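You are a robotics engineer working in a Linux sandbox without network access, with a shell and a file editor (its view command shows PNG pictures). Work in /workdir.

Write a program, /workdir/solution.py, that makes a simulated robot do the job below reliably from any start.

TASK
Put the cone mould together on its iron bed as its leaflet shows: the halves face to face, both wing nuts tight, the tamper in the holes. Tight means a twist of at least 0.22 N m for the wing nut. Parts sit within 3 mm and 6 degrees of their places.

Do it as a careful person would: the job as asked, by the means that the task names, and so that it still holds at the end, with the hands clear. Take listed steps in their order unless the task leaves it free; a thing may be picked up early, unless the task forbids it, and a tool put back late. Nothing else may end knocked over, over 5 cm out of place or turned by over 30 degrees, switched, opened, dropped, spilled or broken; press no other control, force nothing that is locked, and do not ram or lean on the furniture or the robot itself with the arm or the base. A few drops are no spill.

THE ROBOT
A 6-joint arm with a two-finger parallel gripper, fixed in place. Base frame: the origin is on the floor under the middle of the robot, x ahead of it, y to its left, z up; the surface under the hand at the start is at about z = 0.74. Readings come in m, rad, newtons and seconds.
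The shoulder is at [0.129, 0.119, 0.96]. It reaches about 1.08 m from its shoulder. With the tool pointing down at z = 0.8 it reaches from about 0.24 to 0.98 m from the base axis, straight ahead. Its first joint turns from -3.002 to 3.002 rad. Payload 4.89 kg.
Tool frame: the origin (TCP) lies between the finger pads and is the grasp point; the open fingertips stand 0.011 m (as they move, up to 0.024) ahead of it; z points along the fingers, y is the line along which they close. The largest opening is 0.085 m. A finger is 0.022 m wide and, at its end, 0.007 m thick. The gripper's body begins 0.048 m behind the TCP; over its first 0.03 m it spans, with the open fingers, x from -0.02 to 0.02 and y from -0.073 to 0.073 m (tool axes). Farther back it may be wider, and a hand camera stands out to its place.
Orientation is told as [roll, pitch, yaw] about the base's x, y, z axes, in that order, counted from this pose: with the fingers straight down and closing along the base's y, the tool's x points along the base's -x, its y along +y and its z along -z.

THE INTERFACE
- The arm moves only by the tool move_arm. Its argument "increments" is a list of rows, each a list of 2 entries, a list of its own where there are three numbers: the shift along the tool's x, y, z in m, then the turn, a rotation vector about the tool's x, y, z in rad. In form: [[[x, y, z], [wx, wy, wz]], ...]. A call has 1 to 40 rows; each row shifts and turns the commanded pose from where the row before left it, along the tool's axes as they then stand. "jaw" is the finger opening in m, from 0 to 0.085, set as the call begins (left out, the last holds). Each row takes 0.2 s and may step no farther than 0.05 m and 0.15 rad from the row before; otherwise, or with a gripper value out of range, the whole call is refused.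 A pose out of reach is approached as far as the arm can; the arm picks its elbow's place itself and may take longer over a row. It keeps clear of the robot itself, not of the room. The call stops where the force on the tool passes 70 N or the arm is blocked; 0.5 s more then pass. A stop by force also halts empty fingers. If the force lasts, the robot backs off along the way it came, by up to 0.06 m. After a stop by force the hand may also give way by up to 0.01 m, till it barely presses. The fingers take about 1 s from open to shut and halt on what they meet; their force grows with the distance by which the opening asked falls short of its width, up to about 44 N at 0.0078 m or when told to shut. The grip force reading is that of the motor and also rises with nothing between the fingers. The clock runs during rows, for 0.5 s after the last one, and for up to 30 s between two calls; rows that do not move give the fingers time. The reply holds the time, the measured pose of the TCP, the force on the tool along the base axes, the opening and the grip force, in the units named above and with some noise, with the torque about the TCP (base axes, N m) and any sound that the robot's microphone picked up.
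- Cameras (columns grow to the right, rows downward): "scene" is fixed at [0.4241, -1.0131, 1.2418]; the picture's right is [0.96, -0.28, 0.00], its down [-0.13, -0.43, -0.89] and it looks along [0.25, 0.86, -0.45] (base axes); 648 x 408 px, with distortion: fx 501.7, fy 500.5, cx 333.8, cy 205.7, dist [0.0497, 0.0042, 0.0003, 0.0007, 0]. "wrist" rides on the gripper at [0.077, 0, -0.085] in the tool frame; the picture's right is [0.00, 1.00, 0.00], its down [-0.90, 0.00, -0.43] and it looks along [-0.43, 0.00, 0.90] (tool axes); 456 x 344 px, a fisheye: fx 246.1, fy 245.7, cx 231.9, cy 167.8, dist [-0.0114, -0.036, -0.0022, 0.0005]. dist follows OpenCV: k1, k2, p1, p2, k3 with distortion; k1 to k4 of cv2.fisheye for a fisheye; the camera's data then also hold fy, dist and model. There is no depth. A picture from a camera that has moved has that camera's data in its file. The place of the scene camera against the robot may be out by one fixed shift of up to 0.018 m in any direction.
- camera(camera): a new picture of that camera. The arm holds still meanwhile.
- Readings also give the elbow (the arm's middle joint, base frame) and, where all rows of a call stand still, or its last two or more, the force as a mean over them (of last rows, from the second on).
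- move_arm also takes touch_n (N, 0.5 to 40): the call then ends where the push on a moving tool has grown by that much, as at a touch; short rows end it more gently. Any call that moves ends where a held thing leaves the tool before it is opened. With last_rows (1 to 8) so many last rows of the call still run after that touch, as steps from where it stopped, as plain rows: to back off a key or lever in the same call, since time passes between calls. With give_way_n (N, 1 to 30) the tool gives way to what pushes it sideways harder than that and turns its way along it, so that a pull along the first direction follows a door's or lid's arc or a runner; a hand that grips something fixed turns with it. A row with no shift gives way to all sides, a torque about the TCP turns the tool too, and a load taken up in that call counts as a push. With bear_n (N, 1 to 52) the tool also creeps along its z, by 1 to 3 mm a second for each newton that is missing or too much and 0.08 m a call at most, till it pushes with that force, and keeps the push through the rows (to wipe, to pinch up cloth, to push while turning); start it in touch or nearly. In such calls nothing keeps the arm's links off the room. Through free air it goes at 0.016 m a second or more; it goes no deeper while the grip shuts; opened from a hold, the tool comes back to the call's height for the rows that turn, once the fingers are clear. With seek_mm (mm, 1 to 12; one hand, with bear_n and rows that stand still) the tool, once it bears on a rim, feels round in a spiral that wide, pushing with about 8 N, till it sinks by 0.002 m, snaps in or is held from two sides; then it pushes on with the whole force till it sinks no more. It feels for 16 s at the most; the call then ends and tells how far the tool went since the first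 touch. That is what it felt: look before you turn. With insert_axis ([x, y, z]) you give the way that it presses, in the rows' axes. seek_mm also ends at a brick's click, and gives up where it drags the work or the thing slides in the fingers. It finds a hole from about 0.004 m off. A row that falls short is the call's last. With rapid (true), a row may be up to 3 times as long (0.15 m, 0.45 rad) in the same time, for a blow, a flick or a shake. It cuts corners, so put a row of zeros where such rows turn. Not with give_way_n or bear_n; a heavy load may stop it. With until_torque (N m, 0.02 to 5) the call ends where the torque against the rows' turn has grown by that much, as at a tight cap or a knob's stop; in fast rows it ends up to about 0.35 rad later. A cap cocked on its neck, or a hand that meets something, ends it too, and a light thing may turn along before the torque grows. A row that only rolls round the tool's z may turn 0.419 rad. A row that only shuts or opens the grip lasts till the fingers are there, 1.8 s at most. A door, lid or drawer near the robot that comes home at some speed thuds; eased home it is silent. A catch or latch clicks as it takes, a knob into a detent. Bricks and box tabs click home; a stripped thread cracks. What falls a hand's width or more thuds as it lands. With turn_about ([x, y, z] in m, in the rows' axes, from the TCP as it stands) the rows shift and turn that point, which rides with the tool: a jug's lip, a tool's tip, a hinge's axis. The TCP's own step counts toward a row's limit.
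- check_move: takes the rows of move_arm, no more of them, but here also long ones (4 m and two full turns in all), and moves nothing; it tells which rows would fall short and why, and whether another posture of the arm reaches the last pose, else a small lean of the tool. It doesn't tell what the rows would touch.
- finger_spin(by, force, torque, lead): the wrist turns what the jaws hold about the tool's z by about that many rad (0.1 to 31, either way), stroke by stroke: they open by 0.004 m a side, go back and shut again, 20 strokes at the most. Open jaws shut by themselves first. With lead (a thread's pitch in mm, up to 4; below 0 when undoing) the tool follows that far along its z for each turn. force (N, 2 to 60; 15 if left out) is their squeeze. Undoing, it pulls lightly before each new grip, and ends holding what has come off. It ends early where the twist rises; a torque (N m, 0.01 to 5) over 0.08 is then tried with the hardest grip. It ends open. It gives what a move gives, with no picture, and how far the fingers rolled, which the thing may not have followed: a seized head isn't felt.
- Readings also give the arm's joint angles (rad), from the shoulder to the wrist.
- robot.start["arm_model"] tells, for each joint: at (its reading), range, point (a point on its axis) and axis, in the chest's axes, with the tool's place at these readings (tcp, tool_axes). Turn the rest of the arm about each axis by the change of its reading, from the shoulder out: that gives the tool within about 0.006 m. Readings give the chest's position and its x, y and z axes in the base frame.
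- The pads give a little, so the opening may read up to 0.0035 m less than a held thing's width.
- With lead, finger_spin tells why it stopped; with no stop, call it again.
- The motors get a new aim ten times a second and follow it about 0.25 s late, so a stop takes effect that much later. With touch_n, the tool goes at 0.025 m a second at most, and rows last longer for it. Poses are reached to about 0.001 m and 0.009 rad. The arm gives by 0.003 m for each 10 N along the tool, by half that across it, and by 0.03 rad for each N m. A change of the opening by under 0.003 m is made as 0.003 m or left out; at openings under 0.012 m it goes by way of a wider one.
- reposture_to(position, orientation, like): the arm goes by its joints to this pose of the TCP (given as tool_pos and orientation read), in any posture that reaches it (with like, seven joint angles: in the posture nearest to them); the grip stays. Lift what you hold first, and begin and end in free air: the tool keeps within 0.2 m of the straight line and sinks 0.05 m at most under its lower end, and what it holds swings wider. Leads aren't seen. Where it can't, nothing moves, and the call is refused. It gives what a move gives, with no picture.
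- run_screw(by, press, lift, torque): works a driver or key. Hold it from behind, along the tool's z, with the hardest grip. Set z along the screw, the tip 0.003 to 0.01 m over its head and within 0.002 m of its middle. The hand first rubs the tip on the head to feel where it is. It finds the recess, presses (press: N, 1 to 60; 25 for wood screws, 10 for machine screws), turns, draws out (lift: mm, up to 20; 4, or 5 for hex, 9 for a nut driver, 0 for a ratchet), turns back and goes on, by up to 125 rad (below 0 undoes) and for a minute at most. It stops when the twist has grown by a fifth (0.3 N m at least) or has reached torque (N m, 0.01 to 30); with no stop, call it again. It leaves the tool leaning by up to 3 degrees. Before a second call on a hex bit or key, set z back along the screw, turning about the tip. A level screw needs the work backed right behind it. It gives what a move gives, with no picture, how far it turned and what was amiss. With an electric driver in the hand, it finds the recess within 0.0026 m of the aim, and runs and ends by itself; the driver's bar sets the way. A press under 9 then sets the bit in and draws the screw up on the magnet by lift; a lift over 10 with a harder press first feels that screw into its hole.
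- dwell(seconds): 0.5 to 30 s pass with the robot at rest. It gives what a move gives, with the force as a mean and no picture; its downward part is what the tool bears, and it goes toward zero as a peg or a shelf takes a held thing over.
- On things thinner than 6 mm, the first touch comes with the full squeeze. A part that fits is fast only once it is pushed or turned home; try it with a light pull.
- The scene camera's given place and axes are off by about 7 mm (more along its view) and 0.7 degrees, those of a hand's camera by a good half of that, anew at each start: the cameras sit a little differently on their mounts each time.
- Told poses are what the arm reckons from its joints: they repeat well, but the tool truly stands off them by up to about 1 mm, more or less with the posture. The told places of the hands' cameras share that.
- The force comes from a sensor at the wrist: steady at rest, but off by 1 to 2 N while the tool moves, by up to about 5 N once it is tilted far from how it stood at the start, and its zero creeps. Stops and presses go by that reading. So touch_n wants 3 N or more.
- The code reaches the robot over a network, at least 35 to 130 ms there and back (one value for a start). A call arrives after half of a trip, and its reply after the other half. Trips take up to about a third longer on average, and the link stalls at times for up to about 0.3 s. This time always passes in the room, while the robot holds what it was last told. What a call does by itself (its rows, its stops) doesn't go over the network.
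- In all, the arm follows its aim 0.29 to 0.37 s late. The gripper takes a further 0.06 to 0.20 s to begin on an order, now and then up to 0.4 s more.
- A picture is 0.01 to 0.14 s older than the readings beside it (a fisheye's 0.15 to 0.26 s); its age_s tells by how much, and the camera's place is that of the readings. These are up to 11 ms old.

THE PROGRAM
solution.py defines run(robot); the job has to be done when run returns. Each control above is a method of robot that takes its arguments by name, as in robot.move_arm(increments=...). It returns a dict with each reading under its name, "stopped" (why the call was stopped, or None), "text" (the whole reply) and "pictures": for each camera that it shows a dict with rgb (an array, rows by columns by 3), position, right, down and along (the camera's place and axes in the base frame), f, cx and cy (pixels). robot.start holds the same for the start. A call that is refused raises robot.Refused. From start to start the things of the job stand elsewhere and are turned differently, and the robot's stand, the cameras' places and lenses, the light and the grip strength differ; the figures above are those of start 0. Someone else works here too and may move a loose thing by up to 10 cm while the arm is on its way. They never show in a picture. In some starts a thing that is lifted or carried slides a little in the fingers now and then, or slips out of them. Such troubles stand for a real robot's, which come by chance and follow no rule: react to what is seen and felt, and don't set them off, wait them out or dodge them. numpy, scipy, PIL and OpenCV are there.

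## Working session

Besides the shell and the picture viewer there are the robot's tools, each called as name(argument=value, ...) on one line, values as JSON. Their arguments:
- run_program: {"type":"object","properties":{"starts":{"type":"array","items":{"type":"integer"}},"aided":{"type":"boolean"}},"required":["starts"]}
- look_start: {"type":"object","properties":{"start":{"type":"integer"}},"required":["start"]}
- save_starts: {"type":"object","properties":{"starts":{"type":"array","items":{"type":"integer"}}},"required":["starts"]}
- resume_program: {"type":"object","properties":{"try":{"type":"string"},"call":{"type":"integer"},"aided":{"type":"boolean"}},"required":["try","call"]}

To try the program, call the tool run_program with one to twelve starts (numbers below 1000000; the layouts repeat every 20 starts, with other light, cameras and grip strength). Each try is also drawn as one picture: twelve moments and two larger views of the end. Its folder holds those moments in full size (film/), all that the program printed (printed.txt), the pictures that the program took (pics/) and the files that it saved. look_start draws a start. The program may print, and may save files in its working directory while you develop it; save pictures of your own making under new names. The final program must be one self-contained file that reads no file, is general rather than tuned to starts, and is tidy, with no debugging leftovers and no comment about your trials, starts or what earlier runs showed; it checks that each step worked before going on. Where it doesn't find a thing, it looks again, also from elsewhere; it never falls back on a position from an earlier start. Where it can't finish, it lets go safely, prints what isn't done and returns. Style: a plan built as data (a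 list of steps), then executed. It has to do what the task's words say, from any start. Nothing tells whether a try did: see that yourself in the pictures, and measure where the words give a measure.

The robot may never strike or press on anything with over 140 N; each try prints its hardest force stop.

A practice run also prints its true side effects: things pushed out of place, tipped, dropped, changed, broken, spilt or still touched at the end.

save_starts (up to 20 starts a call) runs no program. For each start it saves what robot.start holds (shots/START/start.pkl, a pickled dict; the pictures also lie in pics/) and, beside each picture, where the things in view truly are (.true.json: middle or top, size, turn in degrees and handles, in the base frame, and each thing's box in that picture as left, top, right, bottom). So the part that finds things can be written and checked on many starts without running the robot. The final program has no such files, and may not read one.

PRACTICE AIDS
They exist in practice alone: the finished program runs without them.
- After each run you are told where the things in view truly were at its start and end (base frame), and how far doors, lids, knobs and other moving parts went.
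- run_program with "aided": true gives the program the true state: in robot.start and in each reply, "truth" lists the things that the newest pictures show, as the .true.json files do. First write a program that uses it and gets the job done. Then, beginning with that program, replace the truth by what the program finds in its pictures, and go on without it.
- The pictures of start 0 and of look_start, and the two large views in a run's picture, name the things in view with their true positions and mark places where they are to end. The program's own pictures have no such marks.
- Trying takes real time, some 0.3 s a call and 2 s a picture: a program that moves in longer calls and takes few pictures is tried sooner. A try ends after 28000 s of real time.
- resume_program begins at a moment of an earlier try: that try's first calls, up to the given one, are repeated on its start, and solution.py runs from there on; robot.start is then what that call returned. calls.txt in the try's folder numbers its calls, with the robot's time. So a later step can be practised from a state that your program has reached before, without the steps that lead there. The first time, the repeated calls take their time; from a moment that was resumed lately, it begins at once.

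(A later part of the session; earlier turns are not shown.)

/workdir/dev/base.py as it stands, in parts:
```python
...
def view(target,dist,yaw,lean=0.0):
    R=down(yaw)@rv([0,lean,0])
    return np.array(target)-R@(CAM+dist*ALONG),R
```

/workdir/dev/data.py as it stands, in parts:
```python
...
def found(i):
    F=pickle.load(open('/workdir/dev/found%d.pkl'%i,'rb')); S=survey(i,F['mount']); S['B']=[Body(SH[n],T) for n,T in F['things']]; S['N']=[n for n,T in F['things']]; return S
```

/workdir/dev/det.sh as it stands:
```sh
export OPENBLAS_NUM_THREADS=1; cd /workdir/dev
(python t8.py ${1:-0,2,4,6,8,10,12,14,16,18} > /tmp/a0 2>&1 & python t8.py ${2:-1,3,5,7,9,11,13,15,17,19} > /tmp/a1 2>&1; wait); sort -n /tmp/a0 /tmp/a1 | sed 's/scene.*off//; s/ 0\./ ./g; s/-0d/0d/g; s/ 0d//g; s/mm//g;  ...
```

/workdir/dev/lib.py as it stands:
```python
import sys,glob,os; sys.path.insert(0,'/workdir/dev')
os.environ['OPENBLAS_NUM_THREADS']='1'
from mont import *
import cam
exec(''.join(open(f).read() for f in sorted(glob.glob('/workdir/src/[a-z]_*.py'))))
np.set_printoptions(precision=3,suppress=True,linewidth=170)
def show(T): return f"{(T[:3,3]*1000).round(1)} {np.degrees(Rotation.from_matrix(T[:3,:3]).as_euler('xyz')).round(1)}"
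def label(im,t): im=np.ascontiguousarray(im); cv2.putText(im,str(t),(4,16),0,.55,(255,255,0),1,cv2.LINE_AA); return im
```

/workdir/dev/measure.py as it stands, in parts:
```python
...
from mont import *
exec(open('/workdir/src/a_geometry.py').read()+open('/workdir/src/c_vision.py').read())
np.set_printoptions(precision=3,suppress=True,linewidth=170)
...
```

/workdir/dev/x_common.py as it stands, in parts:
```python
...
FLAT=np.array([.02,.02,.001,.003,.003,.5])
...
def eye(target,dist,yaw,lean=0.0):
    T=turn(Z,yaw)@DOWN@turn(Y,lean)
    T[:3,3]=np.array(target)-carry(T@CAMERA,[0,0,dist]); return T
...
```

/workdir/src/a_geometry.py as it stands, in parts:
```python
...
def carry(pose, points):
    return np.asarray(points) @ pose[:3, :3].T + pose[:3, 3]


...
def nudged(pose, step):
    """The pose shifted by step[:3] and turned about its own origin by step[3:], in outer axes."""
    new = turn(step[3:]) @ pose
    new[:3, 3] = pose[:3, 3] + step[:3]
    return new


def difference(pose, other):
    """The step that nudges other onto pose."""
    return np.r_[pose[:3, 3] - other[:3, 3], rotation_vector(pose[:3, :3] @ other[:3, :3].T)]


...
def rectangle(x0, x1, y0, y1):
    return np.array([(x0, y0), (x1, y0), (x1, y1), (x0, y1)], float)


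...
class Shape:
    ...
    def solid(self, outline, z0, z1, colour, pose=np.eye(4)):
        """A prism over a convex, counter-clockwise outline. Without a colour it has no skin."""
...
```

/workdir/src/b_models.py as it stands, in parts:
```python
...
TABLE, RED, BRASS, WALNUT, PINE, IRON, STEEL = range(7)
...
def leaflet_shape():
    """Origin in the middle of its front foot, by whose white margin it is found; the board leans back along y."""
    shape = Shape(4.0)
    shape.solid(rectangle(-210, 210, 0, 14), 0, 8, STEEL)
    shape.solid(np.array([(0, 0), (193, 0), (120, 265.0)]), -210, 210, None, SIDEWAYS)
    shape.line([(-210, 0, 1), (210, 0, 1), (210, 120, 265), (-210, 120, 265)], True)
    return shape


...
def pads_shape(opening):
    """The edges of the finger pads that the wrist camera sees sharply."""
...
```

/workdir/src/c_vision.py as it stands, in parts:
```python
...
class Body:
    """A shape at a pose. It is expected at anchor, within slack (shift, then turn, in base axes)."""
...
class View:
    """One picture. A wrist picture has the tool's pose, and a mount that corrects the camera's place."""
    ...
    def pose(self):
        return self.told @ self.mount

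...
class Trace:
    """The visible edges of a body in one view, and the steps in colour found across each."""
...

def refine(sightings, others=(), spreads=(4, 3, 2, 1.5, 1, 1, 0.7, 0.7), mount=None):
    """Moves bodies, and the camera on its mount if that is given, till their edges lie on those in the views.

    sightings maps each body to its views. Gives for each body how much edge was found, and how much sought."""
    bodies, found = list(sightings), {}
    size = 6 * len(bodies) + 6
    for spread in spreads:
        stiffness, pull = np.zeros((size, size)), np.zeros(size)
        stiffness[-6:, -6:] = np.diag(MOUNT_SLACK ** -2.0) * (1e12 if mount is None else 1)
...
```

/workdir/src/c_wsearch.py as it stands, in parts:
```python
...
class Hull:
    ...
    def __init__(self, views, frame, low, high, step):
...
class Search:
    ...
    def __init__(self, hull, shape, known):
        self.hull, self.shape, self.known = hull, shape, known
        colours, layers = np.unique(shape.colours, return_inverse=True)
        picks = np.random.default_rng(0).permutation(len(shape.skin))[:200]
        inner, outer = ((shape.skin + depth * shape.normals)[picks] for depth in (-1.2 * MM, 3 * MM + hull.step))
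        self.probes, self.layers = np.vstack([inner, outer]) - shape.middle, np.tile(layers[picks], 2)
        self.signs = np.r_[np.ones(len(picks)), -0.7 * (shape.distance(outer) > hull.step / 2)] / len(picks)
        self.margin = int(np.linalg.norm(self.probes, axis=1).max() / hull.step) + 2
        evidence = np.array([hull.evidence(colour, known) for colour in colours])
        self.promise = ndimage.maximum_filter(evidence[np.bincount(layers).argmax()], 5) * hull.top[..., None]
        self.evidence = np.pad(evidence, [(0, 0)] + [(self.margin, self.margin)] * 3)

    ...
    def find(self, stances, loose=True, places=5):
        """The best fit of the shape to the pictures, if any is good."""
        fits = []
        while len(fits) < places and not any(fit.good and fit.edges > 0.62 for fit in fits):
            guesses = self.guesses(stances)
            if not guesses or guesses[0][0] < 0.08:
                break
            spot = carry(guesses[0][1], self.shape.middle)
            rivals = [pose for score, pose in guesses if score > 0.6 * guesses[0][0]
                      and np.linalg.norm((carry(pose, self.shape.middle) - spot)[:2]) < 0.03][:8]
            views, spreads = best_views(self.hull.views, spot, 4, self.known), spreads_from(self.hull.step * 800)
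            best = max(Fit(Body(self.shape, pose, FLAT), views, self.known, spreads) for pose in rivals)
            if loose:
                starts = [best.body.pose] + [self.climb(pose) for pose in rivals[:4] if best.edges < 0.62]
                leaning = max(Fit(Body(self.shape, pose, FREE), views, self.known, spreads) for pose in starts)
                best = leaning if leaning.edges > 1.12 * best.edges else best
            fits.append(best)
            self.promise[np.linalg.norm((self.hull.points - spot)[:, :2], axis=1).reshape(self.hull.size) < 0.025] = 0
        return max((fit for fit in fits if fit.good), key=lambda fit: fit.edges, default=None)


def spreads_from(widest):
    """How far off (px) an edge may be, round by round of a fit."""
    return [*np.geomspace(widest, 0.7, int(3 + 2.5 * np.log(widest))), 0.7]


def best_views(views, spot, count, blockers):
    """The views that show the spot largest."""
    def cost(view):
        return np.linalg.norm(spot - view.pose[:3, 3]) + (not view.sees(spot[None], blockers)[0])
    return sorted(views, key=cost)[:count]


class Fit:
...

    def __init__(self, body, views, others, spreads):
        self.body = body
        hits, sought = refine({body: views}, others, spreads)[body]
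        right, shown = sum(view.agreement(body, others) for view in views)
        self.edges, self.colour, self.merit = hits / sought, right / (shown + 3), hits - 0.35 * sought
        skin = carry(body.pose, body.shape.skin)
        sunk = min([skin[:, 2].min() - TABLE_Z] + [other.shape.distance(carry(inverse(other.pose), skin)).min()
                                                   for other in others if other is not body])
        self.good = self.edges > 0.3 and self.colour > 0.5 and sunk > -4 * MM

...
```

View /workdir/v/a.png

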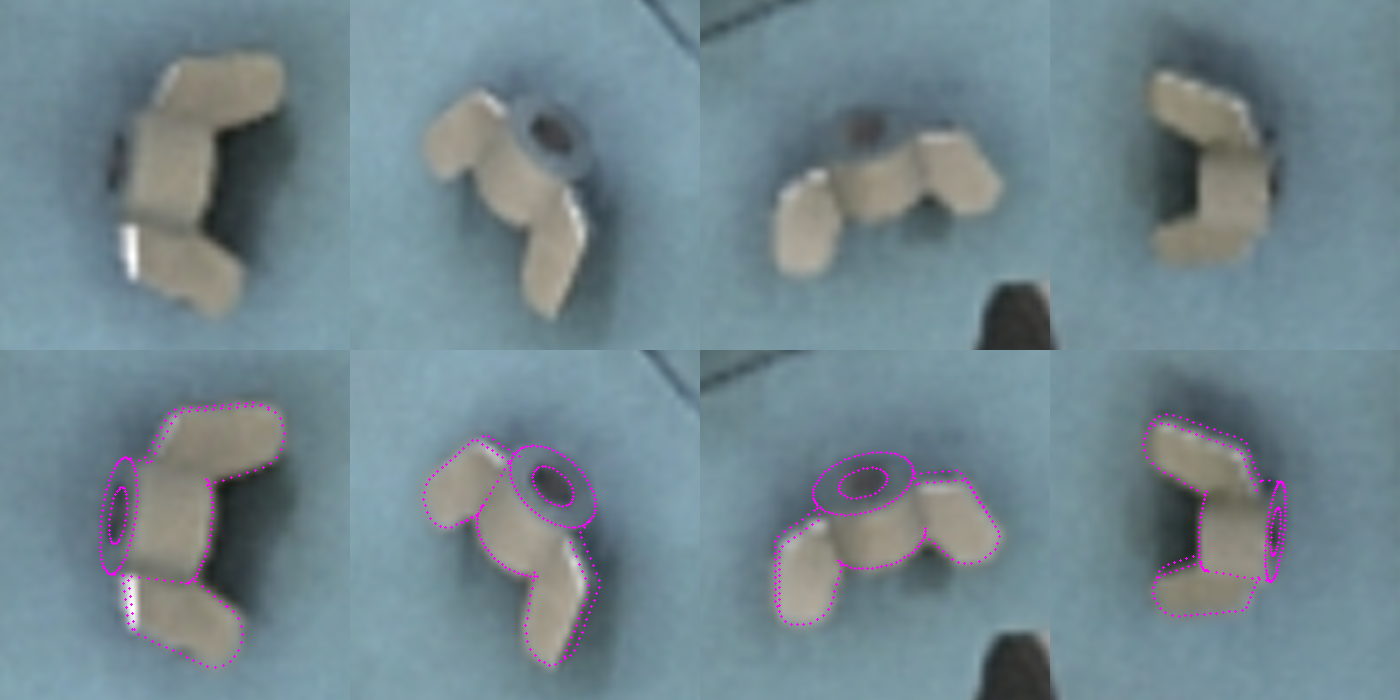

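```bash
cd /workdir; export OPENBLAS_NUM_THREADS=1
python - <<'EOF'
p='src/c_vision.py'; s=open(p).read()
s=s.replace('''def refine(sightings''','''def scan(body, views, others, reach):
    """Tries many nudges of about that size at once, and takes the one that lays most edge on steps in colour."""
    ranges = [np.linalg.norm(view.pose[:3, 3] - carry(body.pose, body.shape.middle)) for view in views]
    pixel = min(ranges) / views[0].picture["f"]
    traces = [Trace(body, view, others, int(3 * reach / pixel) + 3) for view in views]
    slopes = np.vstack([trace.slopes()[0] for trace in traces])
    strength = np.vstack([np.minimum(trace.strength, 1.2) * trace.size[:, None] for trace in traces])
    radius = np.linalg.norm(body.shape.skin - body.shape.middle, axis=1).max()
    scatter = np.minimum(body.slack, np.repeat([reach, reach / radius], 3))
    random, best, width = np.random.default_rng(0), np.zeros((1, 6)), strength.shape[1]
    for share in (1, 0.5, 0.3, 0.15) if len(slopes) else ():
        lobe = -(np.arange(-8, 9) / (2 + 0.8 * share * reach / pixel)) ** 2
        table = np.exp(ndimage.grey_dilation(np.log(strength + 1e-3), structure=lobe[None]))
        nudges = np.vstack([best, best[random.integers(len(best), size=700)] + random.normal(size=(700, 6)) * scatter * share])
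        cells = np.clip(np.rint(2 * nudges @ slopes.T).astype(int) + width // 2, 0, width - 1)
        best = nudges[np.argsort(-table[np.arange(len(table)), cells].sum(1))[:8]]
    body.pose = nudged(body.pose, best[0])


def refine(sightings''')
s=s.replace("def refine(sightings, others=(), spreads=(4, 3, 2, 1.5, 1, 1, 0.7, 0.7), mount=None):","def refine(sightings, others=(), spreads=(2, 1.5, 1, 0.7, 0.7), mount=None):")
open(p,'w').write(s)
p='src/c_wsearch.py'; s=open(p).read()
a=s.index("def spreads_from"); b=s.index("def best_views"); s=s[:a]+s[b:]
s=s.replace("views, spreads = best_views(self.hull.views, spot, 4, self.known), spreads_from(self.hull.step * 800)","views, reach = best_views(self.hull.views, spot, 4, self.known), self.hull.step")
s=s.replace("self.known, spreads)","self.known, reach)")
s=s.replace('''    def __init__(self, body, views, others, spreads):
        self.body = body
        hits, sought = refine({body: views}, others, spreads)[body]''','''    def __init__(self, body, views, others, reach=0.0):
        self.body = body
        if reach:
            scan(body, views, others, reach)
        hits, sought = refine({body: views}, others)[body]''')
s=s.replace("self.evidence = np.pad(evidence, [(0, 0)] + [(self.margin, self.margin)] * 3)","""rim, none = (self.margin, self.margin), (0, 0)
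        self.evidence = np.pad(np.pad(evidence, [none, rim, rim, none], "edge"), [none, none, none, rim])""")
open(p,'w').write(s)
p='src/b_models.py'; s=open(p).read()
s=s.replace("shape.solid(rectangle(-210, 210, 0, 14), 0, 8, STEEL)","shape.solid(rectangle(-206, 206, 4, 18), 0, 12, STEEL)")
open(p,'w').write(s)
EOF
bash dev/det.sh | sed 's/|bed[^|]*|/|/; s/|rest[^|]*|/|/'
```

```text
0 18|half .80 .91 .3|half .71 .93 .1|clamp .77 .91 .4|clamp .70 .90 .4|plate .84 .99 .6|tamper .66 .89 .5|nut .62 .98 .9 -1d|nut .71 .99 .6 1d t 16
1 18|half .82 .92 .6|half .73 .92 .4|clamp .68 .90 1.2|clamp .79 .90 1.2|plate .73 .91 .3|tamper .69 .90 L 1.0|nut .70 .98 .6 1d|nut .57 .98 1.4 -1d t 29
2 32|half .74 .88 .8|half .76 .88 .4|clamp .69 .93 .3|clamp .67 .83 .7|plate .83 .99 .5|tamper .50 .85 L .6 -1d|nut .71 .99 .7|nut .63 .76 .4 t 25
3 9|half .75 .95 .8|half .72 .87 .7|clamp .75 .84 1.4|clamp .65 .90 1.5 1d|plate .84 .99 1.0|tamper .55 .87 L 1.2|nut .58 .96 1.0 -2d|nut .53 .94 .9 t 41
4 12|half .79 .92 .2|half .80 .90 .8|clamp .76 .94 .7|clamp .60 .77 L .7|plate .46 .94 L 390.3 84d|tamper .58 .90 L .5|nut .63 .96 .3|nut .72 .94 .5 t 57
5 26|half .80 .83 .4|half .75 .88 .9|clamp .70 .92 .9|clamp .67 .88 1.2|plate .83 .99 .7|tamper .63 .89 1.3|nut .61 .98 1.1|nut .39 .99 L 347.1 58d t 35
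6 21|half .79 .78 .5 1d|half .66 .85 .2|clamp .73 .91 .2|clamp .76 .91 .3|plate .85 .99 .2|tamper .59 .77 1.2|nut .79 .99 .2|nut .60 .98 .5 t 44
7 13|half .85 .89 .4|half .82 .92 .4|clamp .72 .90 .3|clamp .74 .81 .6|plate .84 .99 .6|tamper .64 .85 .5|nut .72 .98 .1|nut .62 .98 .8 1d t 18
8 24|half .77 .92 .9|half .78 .80 .5|clamp .73 .91 .2|clamp .66 .86 .7|plate .80 .99 .3 1d|tamper .70 .86 .5|nut .74 .99 .3|nut .66 .98 .5 t 18
9 9|half .78 .88 .5|half .70 .86 .6|clamp .63 .91 .7|clamp .69 .85 .2|plate .89 .99 1.0|tamper .64 .80 .7|nut .67 .99 .9|nut .56 .98 .5 -1d t 28
10 40|half .79 .93 .3|half .89 .86 .1|clamp .79 .88 .7|clamp .71 .91 .5|plate .89 .99 .3|tamper .73 .89 L .7|nut .70 .98 .4|nut .57 .98 .7 -1d t 26
11 24|half .77 .85 .1 1d|half .78 .92 1.0|clamp .73 .92 .5|clamp .70 .85 .4|plate .94 .99 1.2|tamper .71 .87 .4|nut .62 .97 .8 -1d|nut .58 .98 .5 t 26
12 13|half .77 .87 .9|half .82 .89 .6|clamp .72 .93 .3 1d|clamp .75 .89 .3|plate .74 .99 .7|tamper .67 .75 L 1.2|nut .67 .98 1.1|nut .73 .99 L 1.4 t 19
13 29|half .71 .92 .3|half .65 .92 .8|clamp .65 .90 1.5|clamp .63 .80 2.1|plate .88 .99 2.0|tamper .56 .88 1.1|nut .60 .98 1.7 -1d|nut .53 .98 .3 t 45
14 23|half .81 .89 .5|half .73 .92 .7|clamp .75 .91 .1|clamp .78 .91 .5 1d|plate .84 .97 .2|tamper .68 .88 L 1.1|nut .40 .97 284.8 -39d|nut .38 .98 195.7 3d t 33
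15 36|half .77 .87 1.4|half .67 .93 .9|clamp .77 .91 .1|clamp .70 .86 .3|plate .89 .99 .7|tamper .59 .89 .8|nut .64 .99 .6|nut .55 .97 .5 -1d t 38
16 26|half .84 .87 .8|half .82 .90 1.8|clamp .74 .93 .6|clamp .66 .90 1.2|plate .81 .99 .7|tamper .70 .85 1.6|nut .71 .97 1.6 1d|nut .53 .95 2.0 1d t 24
17 24|half .82 .76 .7|half .77 .93 .7|clamp .75 .92 .3|clamp .72 .77 1.4|plate .93 .99 .6 -1d|tamper .66 .86 1.5|nut .71 .97 1.1|nut .74 .98 1.3 t 20
18 51|half .77 .89 .8|half .75 .89 .6|clamp .68 .89 .7|clamp .74 .89 .5|plate .87 .99 .6|tamper .60 .84 1.3|nut .71 .98 .4 1d|nut .67 .98 1.2 t 27
19 18|half .83 .93 .4|half .76 .87 1.0|clamp .69 .91 .9|clamp .71 .92 1.4|plate .85 .99 1.2|tamper .57 .79 1.4|nut .62 .98 1.1|nut .58 .87 .7 1d t 41
```

```bash
cd /workdir; export OPENBLAS_NUM_THREADS=1
sed -i 's/shape.solid(rectangle(-206, 206, 4, 18), 0, 12, STEEL)/shape.solid(rectangle(-210, 210, 0, 14), 0, 8, STEEL)/' src/b_models.py
bash dev/det.sh | python3 -c "
import sys,re
for l in sys.stdin:
    f=l.strip().split('|'); print(f[0],[x for x in f if x.startswith('leaf') or 'NONE' in x or any(float(a)>2.2 for a in re.findall(r' (\d+\.\d)(?= |$)',x))],l[-5:].strip())"
```

```text
0 18 ['leaf .85 .94 [-34. 152.] 2'] t 14
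1 18 ['leaf .89 .98 [-70. 154.] 1', 'leaf .32 .51 [-479. 15.] 102'] t 26
2 32 ['leaf .90 .98 [ 73. -173.] -173', 'leaf .37 .60 [ 456. -137.] -93'] t 25
3 9 ['leaf .90 .98 [ 46. -185.] 180', 'leaf .33 .56 [-221. 126.] 23', 'plate NONE'] t 50
4 12 ['leaf .84 .98 [ 112. -145.] -176'] t 34
5 26 ['leaf .92 .98 [ 9. -181.] 173'] t 29
6 21 ['leaf .89 .98 [ -7. -192.] -176'] t 32
7 13 ['leaf .90 .98 [ 10. -180.] -174'] t 11
8 24 ['leaf .89 .98 [ 57. -162.] -174', 'leaf .58 .67 [ 479. -144.] -180'] t 12
9 9 ['leaf .91 .98 [ -7. 188.] -1'] t 17
10 40 ['leaf .90 .98 [ 6. -184.] -176', 'leaf .31 .57 [ 359. -141.] -79'] t 21
11 24 ['leaf .91 .98 [ 14. -168.] -177'] t 18
12 13 ['leaf .86 .98 [ -2. 128.] -4'] t 13
13 29 ['leaf .88 .98 [ 66. -181.] -178'] t 31
14 23 ['leaf .90 .98 [ 13. -171.] 175'] t 17
15 36 ['leaf .94 .98 [-55. 171.] 2'] t 28
16 26 ['leaf .87 .97 [ -18. -141.] -177'] t 18
17 24 ['leaf .84 .98 [ 50. -177.] -176'] t 13
18 51 ['leaf .91 .98 [ 51. -174.] 173'] t 21
19 18 ['leaf .88 .97 [ 6. -162.] -180'] t 38
```

```bash
cd /workdir/dev; export OPENBLAS_NUM_THREADS=1
sed -i 's/fit.good and fit.edges > 0.62 for fit in fits/fit.good and fit.edges > 0.52 for fit in fits/' ../src/c_wsearch.py
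cat > t6.py <<'EOF'
from data import *
for i in range(20):
    S=found(i); bed=S['B'][0]; B=[b for b,n in zip(S['B'],S['N']) if n!='leaflet']; row=[]
    def spread():
        row=[]
        for v in S['V'][-8:-4]:
            b=Body(bed.shape,bed.pose,FLAT); refine({b:[v]},[c for c in B if c is not bed]); d=difference(b.pose,bed.pose); row.append(np.r_[bed.pose[:3,:3].T@d[:3],d[5]][[0,1,3]]*1000)
        return np.array(row)
    r=spread(); m0=S['mount'].copy(); p0=bed.pose
    for b,n in zip(S['B'],S['N']):
        b.slack=FLAT if n!='tamper' else FREE
    V=S['V']; pads=Body(pads_shape(V[0].opening),np.eye(4),np.full(6,1e-5)); pv=[View(v.picture,np.eye(4),v.opening,S['mount']) for v in V[:4]]
    refine({**{b:V for b,n in zip(S['B'],S['N']) if n in('bed','rest','half','clamp','plate')},pads:pv},B,(1.5,1,.7,.7),S['mount']); r2=spread()
    print(i,np.abs(r).max(0),np.abs(r2).max(0),'mount',difference(m0,np.eye(4))*1000,'d',difference(S['mount'],m0)*1000,difference(bed.pose,p0)[:2]*1000)
EOF
python t6.py | sed 's/  */ /g'
```

```text
0 [0.27 0.23 2.19] [0.31 0.29 1.79] mount [-0.35 1.15 0.55 -2.66 -0.22 0.45] d [ 0.21 0.2 -0.07 0.82 -1.07 0.35] [ 0.03 -0.07]
1 [0.22 0.16 2.22] [0.16 0.27 1.79] mount [ 0.38 -0.14 3.15 -2.76 1.82 -5.31] d [ 0.21 0.11 -0.11 0.13 -0.94 1.38] [ 0.11 -0. ]
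2 [0.13 0.11 1.58] [0.25 0.08 1.98] mount [-1.06 -1.74 5.93 -7.49 1.12 -0.1 ] d [ 0.05 0.03 -0.02 0.25 -0.44 -0.18] [-0.05 0.04]
3 [0.23 0.07 1.99] [0.21 0.08 2.02] mount [ 2.95 -0.3 -2.67 -4.29 9.61 -3.15] d [ 0.15 0.09 0.07 0.45 -0.95 -0.48] [ 0.06 -0.08]
4 [0.26 0.23 1.68] [0.24 0.21 1.96] mount [-1.05 1.18 -2.79 2.45 1.32 -2.91] d [ 0.14 0.18 -0.15 0.93 -0.65 0.11] [ 0.03 -0.09]
5 [0.37 0.26 2.01] [0.37 0.28 2.05] mount [ 3.73 2.64 1.17 -4.73 2.45 -0.15] d [ 0.29 -0.1 0.33 -0.07 -1.9 -2.23] [ 0.2 -0.15]
6 [0.24 0.12 1.06] [0.32 0.09 0.95] mount [-2.83 -0.22 1.85 1.07 -0.76 2.6 ] d [ 0.18 0.1 0.17 0.22 -1.07 0.28] [0.06 0.08]
7 [0.33 0.13 2.93] [0.4 0.22 2.63] mount [ 2.17 2.43 9.15 -4.13 3. 4.76] d [ 0.16 0.1 0.1 0.44 -1.11 -0.17] [ 0.11 -0.03]
8 [0.18 0.14 1.29] [0.16 0.24 1.67] mount [ 0.54 -3.62 -1.3 -1.22 2.39 5.34] d [ 0.21 0.17 0.01 0.52 -1.14 0.59] [0.07 0.06]
9 [0.15 0.08 2.03] [0.14 0.17 1.92] mount [ 3.18 1.26 -0.27 -5.08 1.41 -2.02] d [ 0.17 0.1 0.07 0.78 -1.01 0.59] [0.02 0. ]
10 [0.29 0.11 2.86] [0.29 0.13 2.61] mount [-2.68 -3.53 9.56 -4.35 2.17 3.11] d [ 0.05 0.05 -0.07 0.13 -0.56 -0.56] [0.02 0.01]
11 [0.15 0.08 0.76] [0.29 0.23 0.89] mount [-0.63 2. 1.41 -5.5 3.76 -5.7 ] d [ 0.12 0.24 -0.12 1.03 -1.07 -0.8 ] [ 0.02 -0.03]
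12 [0.33 0.39 2.46] [0.3 0.54 2.34] mount [ 1.3 0.82 -2.43 4.26 4.27 -9.09] d [ 0.37 -0.35 0.44 -1.21 -2.02 1.67] [ 0.27 -0.09]
13 [0.56 0.09 1.44] [0.56 0.28 1.07] mount [ 4.22 -3.08 1.69 1.78 0.61 -2.31] d [ 0.01 0.07 0.03 0.64 -0.75 -2.12] [ 0.16 -0.03]
14 [0.21 0.13 1.72] [0.31 0.19 1.91] mount [-1.56 -3.33 0.87 -3.11 -0.26 1.98] d [ 0.21 0.23 0.04 1. -1.23 0.64] [ 0.08 -0.04]
15 [0.2 0.16 3.5 ] [0.26 0.22 3.13] mount [ 3.08 -1.45 -5.3 -1.38 -2.66 -3.53] d [ 0.25 0.18 -0.03 0.83 -1.43 1.22] [ 0.04 -0.07]
16 [0.2 0.35 1.12] [0.28 0.38 1.55] mount [ 2.38 2.44 -2.87 -2.66 -0.05 4.05] d [ 0.21 0.15 -0.13 0.78 -1.41 -0.21] [ 0.13 -0.06]
17 [0.28 0.13 1.48] [0.26 0.17 1.68] mount [-2.02 0.69 -6.83 -0.49 8.39 -0.34] d [ 0.15 0.17 0.19 0.52 -1.08 -1.41] [ 0.08 -0.06]
18 [0.38 0.23 1.87] [0.3 0.24 2.2 ] mount [ 4.2 -2.16 7.05 -2.69 2.51 -1.4 ] d [ 0.09 0.28 -0.2 1.13 -0.65 0.08] [ 0.02 -0.03]
19 [0.23 0.07 1.24] [0.29 0.18 1.74] mount [4.59 4.13 0.09 0.33 1.71 1.97] d [ 0.21 0.2 0.11 0.94 -1.6 -1.2 ] [ 0.09 -0.13]
```

```bash
cd /workdir; ls; ls dev src; wc -l src/*.py dev/*.py; cat src/a_geometry.py src/b_models.py
```

```text
dev
pics
runs
shots
solution.py
src
start0
v
dev:
base.py
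build.sh
cam.py
col.pkl
data.py
det.sh
fake.py
found0.pkl
found1.pkl
found10.pkl
found11.pkl
found12.pkl
found13.pkl
found14.pkl
found15.pkl
found16.pkl
found17.pkl
found18.pkl
found19.pkl
found2.pkl
found3.pkl
found4.pkl
found5.pkl
found6.pkl
found7.pkl
found8.pkl
found9.pkl
lib.py
measure.py
measure2.py
mont.py
mount0.pkl
ref.pkl
ref0.pkl
ref1.pkl
sheet.py
state.py
t.py
t2.py
t3.py
t4.py
t5.py
t6.py
t7.py
t8.py
t9.py
tri.py
x1.py
x2.py
x3.py
x4.py
x5.py
x6.py
x7.py
x8.py
x_common.py
x_fetch.py
x_state.py

src:
a_geometry.py
b_models.py
c_vision.py
c_wsearch.py
d_hand.py
e_space.py
  198 src/a_geometry.py
  219 src/b_models.py
  221 src/c_vision.py
  140 src/c_wsearch.py
   54 src/d_hand.py
   85 src/e_space.py
   34 dev/base.py
   19 dev/cam.py
   32 dev/data.py
   14 dev/fake.py
    8 dev/lib.py
  110 dev/measure.py
   37 dev/measure2.py
   12 dev/mont.py
   13 dev/sheet.py
    8 dev/state.py
   13 dev/t.py
    9 dev/t2.py
   11 dev/t3.py
    5 dev/t4.py
   26 dev/t5.py
   14 dev/t6.py
   28 dev/t7.py
   37 dev/t8.py
   19 dev/t9.py
   17 dev/tri.py
   28 dev/x1.py
   23 dev/x2.py
   35 dev/x3.py
   23 dev/x4.py
   20 dev/x5.py
   15 dev/x6.py
   34 dev/x7.py
   20 dev/x8.py
   58 dev/x_common.py
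   20 dev/x_fetch.py
    7 dev/x_state.py
 1666 total
import functools
import itertools
from dataclasses import dataclass, field

import cv2
import numpy as np
from scipy import ndimage
from scipy.spatial.transform import Rotation

MM = 0.001
X, Y, Z = np.eye(3)


# ------------------------------------------------------------------ poses (4 x 4 matrices)

def shift(x=0.0, y=0.0, z=0.0):
    pose = np.eye(4)
    pose[:3, 3] = x, y, z
    return pose


def turn(axis, angle=1.0):
    pose = np.eye(4)
    pose[:3, :3] = cv2.Rodrigues(np.asarray(axis, float) * angle)[0]
    return pose


def inverse(pose):
    back = np.eye(4)
    back[:3, :3] = pose[:3, :3].T
    back[:3, 3] = -pose[:3, :3].T @ pose[:3, 3]
    return back


def carry(pose, points):
    return np.asarray(points) @ pose[:3, :3].T + pose[:3, 3]


def rotation_vector(matrix):
    return Rotation.from_matrix(matrix[:3, :3]).as_rotvec()


def nudged(pose, step):
    """The pose shifted by step[:3] and turned about its own origin by step[3:], in outer axes."""
    new = turn(step[3:]) @ pose
    new[:3, 3] = pose[:3, 3] + step[:3]
    return new


def difference(pose, other):
    """The step that nudges other onto pose."""
    return np.r_[pose[:3, 3] - other[:3, 3], rotation_vector(pose[:3, :3] @ other[:3, :3].T)]


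def apart(pose, other):
    step = difference(pose, other)
    return np.linalg.norm(step[:3]), np.linalg.norm(step[3:])


def unit(vectors):
    return vectors / (np.linalg.norm(vectors, axis=-1, keepdims=True) + 1e-12)


def heading(vector):
    return np.arctan2(vector[1], vector[0])


# ------------------------------------------------------------------ shapes (drawn in mm, kept in m)

def rectangle(x0, x1, y0, y1):
    return np.array([(x0, y0), (x1, y0), (x1, y1), (x0, y1)], float)


def arc(x, y, radius, start=0.0, end=2 * np.pi, count=17):
    angles = np.linspace(start, end, count)
    return np.c_[x + radius * np.cos(angles), y + radius * np.sin(angles)]


def level(outline, z):
    return np.c_[outline, np.full(len(outline), z)]


class Shape:
    """A rigid thing: convex solids that hide and collide, edges that show, and a coloured skin."""

    SIDES = 14

    def __init__(self, spacing=2.0):
        self.spacing = spacing
        self.planes = np.zeros((0, self.SIDES, 4))
        self.corners, self.paints = [], []
        self.points, self.tangents = np.zeros((0, 3)), np.zeros((0, 3))
        self.rounds = []
        self.skin, self.normals, self.colours = np.zeros((0, 3)), np.zeros((0, 3)), np.zeros(0, int)

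    def line(self, path, closed=False, pose=np.eye(4)):
        path = carry(pose, np.array(path, float))
        for a, b in zip(path, np.roll(path, -1, 0) if closed else path[1:]):
            count = max(1, int(round(np.linalg.norm(b - a) / self.spacing)))
            places = a + np.outer((np.arange(count) + 0.5) / count, b - a)
            self.points = np.vstack([self.points, places * MM])
            self.tangents = np.vstack([self.tangents, np.tile(unit(b - a), (count, 1))])

    def ring(self, x, y, radius, z, start=0.0, end=2 * np.pi):
        count = max(6, int(round(radius * abs(end - start) / self.spacing * 1.5)))
        angles = start + (end - start) * (np.arange(count) + 0.5) / count
        across = np.c_[np.cos(angles), np.sin(angles), np.zeros(count)]
        self.points = np.vstack([self.points, ([x, y, z] + radius * across) * MM])
        self.tangents = np.vstack([self.tangents, np.cross(Z, across)])

    def frame(self, outline, z0, z1, pose=np.eye(4)):
        """All edges of a prism."""
        self.line(level(outline, z0), True, pose)
        self.line(level(outline, z1), True, pose)
        for x, y in outline:
            self.line([(x, y, z0), (x, y, z1)], False, pose)

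    def solid(self, outline, z0, z1, colour, pose=np.eye(4)):
        """A prism over a convex, counter-clockwise outline. Without a colour it has no skin."""
        after = np.roll(outline, -1, 0)
        outward = level(unit((after - outline)[:, ::-1] * [1, -1]), 0.0)
        normals = np.vstack([outward, Z, -Z]) @ pose[:3, :3].T
        anchors = carry(pose, np.vstack([level(outline, z0), (0, 0, z1), (0, 0, z0)])) * MM
        planes = np.c_[normals, -np.sum(normals * anchors, 1)]
        self.planes = np.vstack([self.planes, [planes[np.arange(self.SIDES) % len(planes)]]])
        self.corners.append(carry(pose, np.vstack([level(outline, z0), level(outline, z1)])) * MM)
        self.paints.append(colour)
        if colour is None:
            return

        def spread(low, high):
            count = max(1, int(round((high - low) / (2 * self.spacing))))
            return low + (high - low) * (np.arange(count) + 0.5) / count

        grid = np.array(list(itertools.product(*map(spread, outline.min(0), outline.max(0)))))
        grid = grid[np.all(np.einsum("pij,ij->pi", grid[:, None] - outline, outward[:, :2]) < 0, 1)]
        faces = [(level(grid, z1), Z), (level(grid, z0), -Z)]
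        for a, b, normal in zip(outline, after, outward):
            run = a + np.outer(spread(0, np.linalg.norm(b - a)), unit(b - a))
            faces += [(level(run, z), normal) for z in spread(z0, z1)]
        for places, normal in faces:
            self.skin = np.vstack([self.skin, carry(pose, places) * MM])
            self.normals = np.vstack([self.normals, np.tile(pose[:3, :3] @ normal, (len(places), 1))])
            self.colours = np.r_[self.colours, [colour] * len(places)].astype(int)
        outside = self.distance(self.skin + 0.1 * MM * self.normals) > 0
        self.skin, self.normals, self.colours = (a[outside] for a in (self.skin, self.normals, self.colours))

    def block(self, outline, z0, z1, colour, pose=np.eye(4)):
        self.solid(outline, z0, z1, colour, pose)
        self.frame(outline, z0, z1, pose)

    def rod(self, x, y, radius, z0, z1, colour, rims=(), top_radius=None):
        """A cylinder or cone along z, whose outline depends on where it is seen from."""
        top_radius = radius if top_radius is None else top_radius
        self.solid(arc(x, y, min(radius, top_radius), count=13)[:-1], z0, z1, colour)
        count = max(2, int(round((z1 - z0) / self.spacing)))
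        for share in (np.arange(count) + 0.5) / count:
            self.rounds.append(np.array([x, y, z0 + share * (z1 - z0), radius + share * (top_radius - radius)]) * MM)
        for z in rims:
            self.ring(x, y, radius if z == z0 else top_radius, z)

    def middle(self):
        return self.skin.mean(0)

    def lowest(self, pose):
        return carry(pose, np.vstack(self.corners))[:, 2].min()

    def standing(self, pose):
        """The pose raised or lowered till the shape touches z = 0."""
        return shift(z=-self.lowest(pose)) @ pose

    def distance(self, points):
        """Distance from the nearest solid, negative inside and too small near corners."""
        heights = points @ self.planes[..., :3].reshape(-1, 3).T + self.planes[..., 3].ravel()
        return heights.reshape(len(points), len(self.planes), self.SIDES).max(2).min(1)

    def hides(self, eye, points, grown=-0.25 * MM):
        """Which points lie behind a solid, seen from the eye."""
        normals, offsets = self.planes[..., :3], self.planes[..., 3] - grown
        start = normals @ eye + offsets
        rate = ((points - eye) @ normals.reshape(-1, 3).T).reshape(len(points), *start.shape)
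        crossing = -start / np.where(np.abs(rate) < 1e-12, 1e-12, rate)
        enter = np.where(rate < 0, crossing, 0.0).max(2)
        leave = np.where(rate >= 0, crossing, 1.0).min(2)
        return np.any((enter > 0) & (enter < np.minimum(leave, 1.0)), 1)

    def edges(self, eye):
        """Edge points and their tangents, with the outlines of the rods as the eye sees them."""
        if not self.rounds:
            return self.points, self.tangents
        centres, radii = np.array(self.rounds)[:, :3], np.array(self.rounds)[:, 3:]
        toward = (eye - centres) * [1, 1, 0]
        near = np.clip(radii / (np.linalg.norm(toward, axis=1, keepdims=True) + 1e-9), 0, 1)
        toward = unit(toward)
        sides = [centres + radii * (near * toward + sign * np.sqrt(1 - near ** 2) * np.cross(Z, toward))
                 for sign in (1, -1)]
        return np.vstack([self.points] + sides), np.vstack([self.tangents, np.tile(Z, (2 * len(centres), 1))])


# ------------------------------------------------------------------ the things of the job

TABLE, RED, BRASS, WALNUT, PINE, IRON, STEEL = range(7)
HOLES = (-37.5, -12.5, 12.5, 37.5)
STUD_X, STUD_TOP = 88.0, 83.5
POCKET_FLOOR, BED_TOP, MOULD_TOP, PLATE_TOP, REST_TOP = 14.0, 20.0, 60.0, 70.0, 42.5
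HALF_TURN = turn(Z, np.pi)
SIDEWAYS = np.array([[0, 0, 1, 0], [1, 0, 0, 0], [0, 1, 0, 0], [0, 0, 0, 1.0]])
TABLE_Z = 0.74


def bed_shape():
    """Origin on the table under its middle, x along it."""
    shape = Shape(3.0)
    outline = rectangle(-107.7, 107.7, -35.7, 35.7)
    shape.solid(outline, 0, POCKET_FLOOR, IRON)
    for side in (np.eye(4), HALF_TURN):
        shape.solid(rectangle(58, 107.7, -35.7, 35.7), 0, BED_TOP - 0.5, IRON, side)
        shape.solid(rectangle(-58, 58, 18, 35.7), 0, BED_TOP - 0.5, IRON, side)
        shape.solid(rectangle(-12, 12, 35.7, 58), 0, 4.2, IRON, side)
        shape.solid(rectangle(-4, 4, 44, 52), 4.2, 7, STEEL, side)
        shape.line(level([(-12, 36), (-12, 58), (12, 58), (12, 36)], 4.2), False, side)
    shape.line(level(rectangle(-107.9, 107.9, -35.9, 35.9), 0.7), True)
    shape.line(level(rectangle(-107.8, 107.8, -35.8, 35.8), BED_TOP - 0.7), True)
    shape.line(level(rectangle(-58, 58, -18, 18), BED_TOP - 0.2), True)
    for x in (-STUD_X, STUD_X):
        shape.rod(x, 0, 3.9, BED_TOP, MOULD_TOP, IRON)
        shape.rod(x, 0, 4.0, MOULD_TOP, STUD_TOP - 1, STEEL)
        shape.ring(x, 0, 3.2, STUD_TOP)
    return shape


def rest_shape():
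    """The tamper's wooden rest: two posts on a sole."""
    shape = Shape()
    shape.block(rectangle(-50.2, 50.2, -19.8, 19.8), 0, 4.5, PINE)
    for side in (np.eye(4), HALF_TURN):
        shape.block(rectangle(50.2, 61.7, -19.8, 19.8), 0, REST_TOP, PINE, side)
    return shape


def leaflet_shape():
    """Origin in the middle of its front foot, by whose white margin it is found; the board leans back along y."""
    shape = Shape(4.0)
    shape.solid(rectangle(-210, 210, 0, 14), 0, 8, STEEL)
    shape.solid(np.array([(0, 0), (193, 0), (120, 265.0)]), -210, 210, None, SIDEWAYS)
    shape.line([(-210, 0, 1), (210, 0, 1), (210, 120, 265), (-210, 120, 265)], True)
    return shape


def half_shape():
    """Origin at the foot of the grooved face, y into the metal."""
    shape = Shape()
    outline = rectangle(-56, 56, 0, 16)
    shape.solid(outline, 0, 46, BRASS)
    shape.line(level(outline, 0), True)
    shape.line(level([(-56, 0), (-56, 16), (56, 16), (56, 0)], 46))
    for x, y in outline:
        shape.line([(x, y, 0), (x, y, 46)])
    lands = [-56] + [x + side for x in HOLES for side in (-9, 9)] + [56]
    for start, end in zip(lands[::2], lands[1::2]):
        shape.line([(start, 0, 46), (end, 0, 46)])
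    for x in HOLES:
        shape.ring(x, 0, 9, 46, 0, np.pi)
        shape.line([(x - 9, 0, 46), (x - 1, 0, 6)])
        shape.line([(x + 9, 0, 46), (x + 1, 0, 6)])
    return shape


def clamp_shape():
    """Origin at the foot of its hole; the jaws point along -x."""
    shape = Shape()
    shape.solid(rectangle(-31.7, 12.5, -23.8, 23.8), 0, 34, RED)
    shape.solid(rectangle(-43.6, -31.7, 16.5, 23.8), 0, 34, RED)
    shape.solid(rectangle(-43.6, -31.7, -23.8, -16.5), 0, 34, RED)
    shape.frame(np.array([(12.5, -23.8), (12.5, 23.8), (-43.6, 23.8), (-43.6, 16.5), (-31.7, 16.5),
                          (-31.7, -16.5), (-43.6, -16.5), (-43.6, -23.8)]), 0.2, 33.8)
    for z in (0, 34):
        shape.ring(0, 0, 4.3, z)
    return shape


def plate_shape():
    """Origin in the middle of its underside."""
    shape = Shape()
    outline = rectangle(-101.7, 101.7, -20.9, 20.9)
    shape.solid(outline, 0, 9.7, STEEL)
    shape.frame(outline, 0.3, 9.5)
    for x, radius in [(-STUD_X, 4.5), (STUD_X, 4.5)] + [(x, 9.5) for x in HOLES]:
        shape.ring(x, 0, radius, 9.7)
        shape.ring(x, 0, radius, 0)
        metal = np.hypot(shape.skin[:, 0] - x * MM, shape.skin[:, 1]) > (radius + 1) * MM
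        shape.skin, shape.normals, shape.colours = shape.skin[metal], shape.normals[metal], shape.colours[metal]
    return shape


def nut_shape():
    """Origin in the middle of its seat, wings along x."""
    shape = Shape(1.2)
    shape.rod(0, 0, 8.3, 0, 11.2, STEEL, rims=(0, 11.2), top_radius=7.9)
    wing = np.array([(8.1, 2.6), (16.1, 5.3), (19.5, 17.8), (18.6, 20.3), (15.7, 21.7), (13.1, 21.5),
                     (11.0, 19.9), (6.4, 11.1)])
    for side in (np.eye(4), HALF_TURN):
        upright = side @ turn(X, np.pi / 2)
        shape.solid(wing, -1.6, 1.6, STEEL, upright)
        for z in (-1.5, 1.5):
            shape.line(level(wing, z), False, upright)
    for z in (0, 11.2):
        shape.ring(0, 0, 4.0, z)
    return shape


def tamper_shape():
    """Origin in the middle of the bar's underside; the pins point along -z."""
    shape = Shape()
    shape.solid(rectangle(-60.7, 60.7, -8.5, 8.5), 0, 17.7, WALNUT)
    shape.frame(rectangle(-60.7, 60.7, -8.3, 8.3), 0.3, 17.5)
    for x in HOLES:
        shape.rod(x, 0, 8.6, -9, 0, STEEL, rims=(-9,))
        shape.rod(x, 0, 0.9, -34, -9, STEEL, rims=(-34,), top_radius=1.6)
    return shape


# ------------------------------------------------------------------ the hand

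CAMERA = np.array([[0, -0.9026, -0.4305, 0.077], [1, 0, 0, 0], [0, -0.4305, 0.9026, -0.0845], [0, 0, 0, 1]])
DOWN = turn(Y, np.pi)
WIDEST = 0.085


def tip_depth(opening):
    """How far the fingertips stand ahead of the TCP; they swing on links."""
    return np.sqrt(0.0575 ** 2 - (opening / 2 - 0.0057) ** 2) - 0.033


@functools.lru_cache(maxsize=None)
def hand_shape(opening_mm):
    """Fingers, body, camera and wrist in the tool frame. Only the pads have edges."""
    shape = Shape(2.0)
    inner, tip = opening_mm / 2, tip_depth(opening_mm * MM) / MM
    swing = 0.8 * (1 - opening_mm / 85) - 0.13
    elbow = 30.6 + 31.8 * np.cos(swing), -83.5 + 31.8 * np.sin(swing)
    links = np.float32([(inner + 1, tip - 39), (inner + 14, tip - 38), (inner + 32, tip - 47),
                        (elbow[0] + 8, elbow[1] + 4), (elbow[0] + 6, -97), (7, -97), (7, -75)])
    links = cv2.convexHull(links)[:, 0].astype(float)
    for side in (np.eye(4), HALF_TURN):
        shape.solid(rectangle(-11, 11, inner, inner + 6.7), tip - 37.4, tip, None, side)
        shape.solid(rectangle(-7.5, 7.5, inner + 6.7, inner + 13.5), tip - 40, tip - 5, None, side)
    for side in (np.eye(4), HALF_TURN):
        shape.solid(links, -19.5, 19.5, None, side @ SIDEWAYS)
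    shape.solid(rectangle(-20, 20, -25, 25), -80, -65, None)
    shape.solid(arc(0, 0, 40, count=13)[:-1], -150, -78, None)
    shape.solid(arc(0, 0, 48, count=13)[:-1], -300, -150, None)
    shape.solid(rectangle(-59, -30, -18, 18), -135, -78, None)
    shape.solid(rectangle(-14, 14, -14, 14), -26, 0, None, shift(*CAMERA[:3, 3] * (1 / MM - 1)) @ CAMERA)
    shape.solid(rectangle(30, 80, -6, 6), -125, -95, None)
    return shape


def pads_shape(opening):
    """The edges of the finger pads that the wrist camera sees sharply."""
    shape = Shape(1.5)
    inner, tip = opening / MM / 2 + 0.2, tip_depth(opening) / MM + 0.3
    for side in (1, -1):
        near, far = side * inner, side * (inner + 6.6)
        shape.line([(11, far, tip - 5), (11, far, tip - 35)])
        shape.line([(11, far, tip - 37.3), (11, near, tip - 37.3)])
        shape.line([(-11, near, tip - 5), (-11, near, tip - 35)])
        shape.line([(-7, near, tip), (7, near, tip)])
    return shape


class Arm:
    """Closed-form kinematics, for the posture that the arm starts in."""

    def __init__(self, start):
        model = start["arm_model"]
        used = [0, 1, 3, 4, 5, 6]
        self.zero = np.array(model["at"])[used]
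        self.limits = np.array(model["range"])[used]
        self.points = np.array(model["point"])[used] + start["chest position"]
        self.axes = unit(np.array(model["axis"])[used])
        self.home = np.eye(4)
        self.home[:3, :3] = Rotation.from_matrix(np.transpose(model["tool_axes"])).as_matrix()
        self.home[:3, 3] = np.array(model["tcp"]) + start["chest position"]
        wrist = self.points[4] + self.axes[4] * ((self.points[5] - self.points[4]) @ self.axes[4])
        self.offset = (wrist - self.points[0]) @ self.axes[1]
        self.upper, self.fore, self.link = np.linalg.norm(
            np.cross(np.diff([*self.points[1:4], wrist], axis=0), self.axes[1]), axis=1)
        self.tool_length = np.linalg.norm(self.home[:3, 3] - wrist)

    def forward(self, joints):
        pose = np.eye(4)
        for point, axis, angle in zip(self.points, self.axes, joints - self.zero):
            pose = pose @ shift(*point) @ turn(axis, angle) @ shift(*-point)
        return pose @ self.home

    def solve(self, pose, anyhow=False):
        """Joint angles and the places of the wrist's joints for a pose, or None where it is not well within reach."""
        along = pose[:3, 2]
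        wrist = pose[:3, 3] - self.tool_length * along - self.points[0]
        pan = heading(wrist) - np.arcsin(min(1.0, self.offset / np.hypot(*wrist[:2])))
        out, side = np.array([np.cos(pan), np.sin(pan), 0]), np.array([-np.sin(pan), np.cos(pan), 0])
        link = unit(np.cross(along, side))
        first = wrist - self.link * link
        span = np.hypot(first @ out, first[2])
        cosine = (span ** 2 - self.upper ** 2 - self.fore ** 2) / (2 * self.upper * self.fore)
        bend = np.arccos(np.clip(cosine, -1, 1))
        lift = np.arctan2(first @ out, first[2]) - np.arctan2(self.fore * np.sin(bend),
                                                                self.upper + self.fore * np.cos(bend))
        pitch = np.arctan2(-link[2], link @ out)
        roll = np.arctan2(pose[:3, 0] @ np.cross(along, -link), -pose[:3, 0] @ link)
        joints = np.array([pan, lift, bend, lift + bend - pitch, np.arccos(along @ side), roll])
        within = np.all((joints > self.limits[:, 0] + 0.15) & (joints < self.limits[:, 1] - 0.15))
        if anyhow or within and abs(along @ side) < 0.93:
            return joints, self.points[0] + np.array([wrist, first, first - 0.127 * side])
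        return None
```

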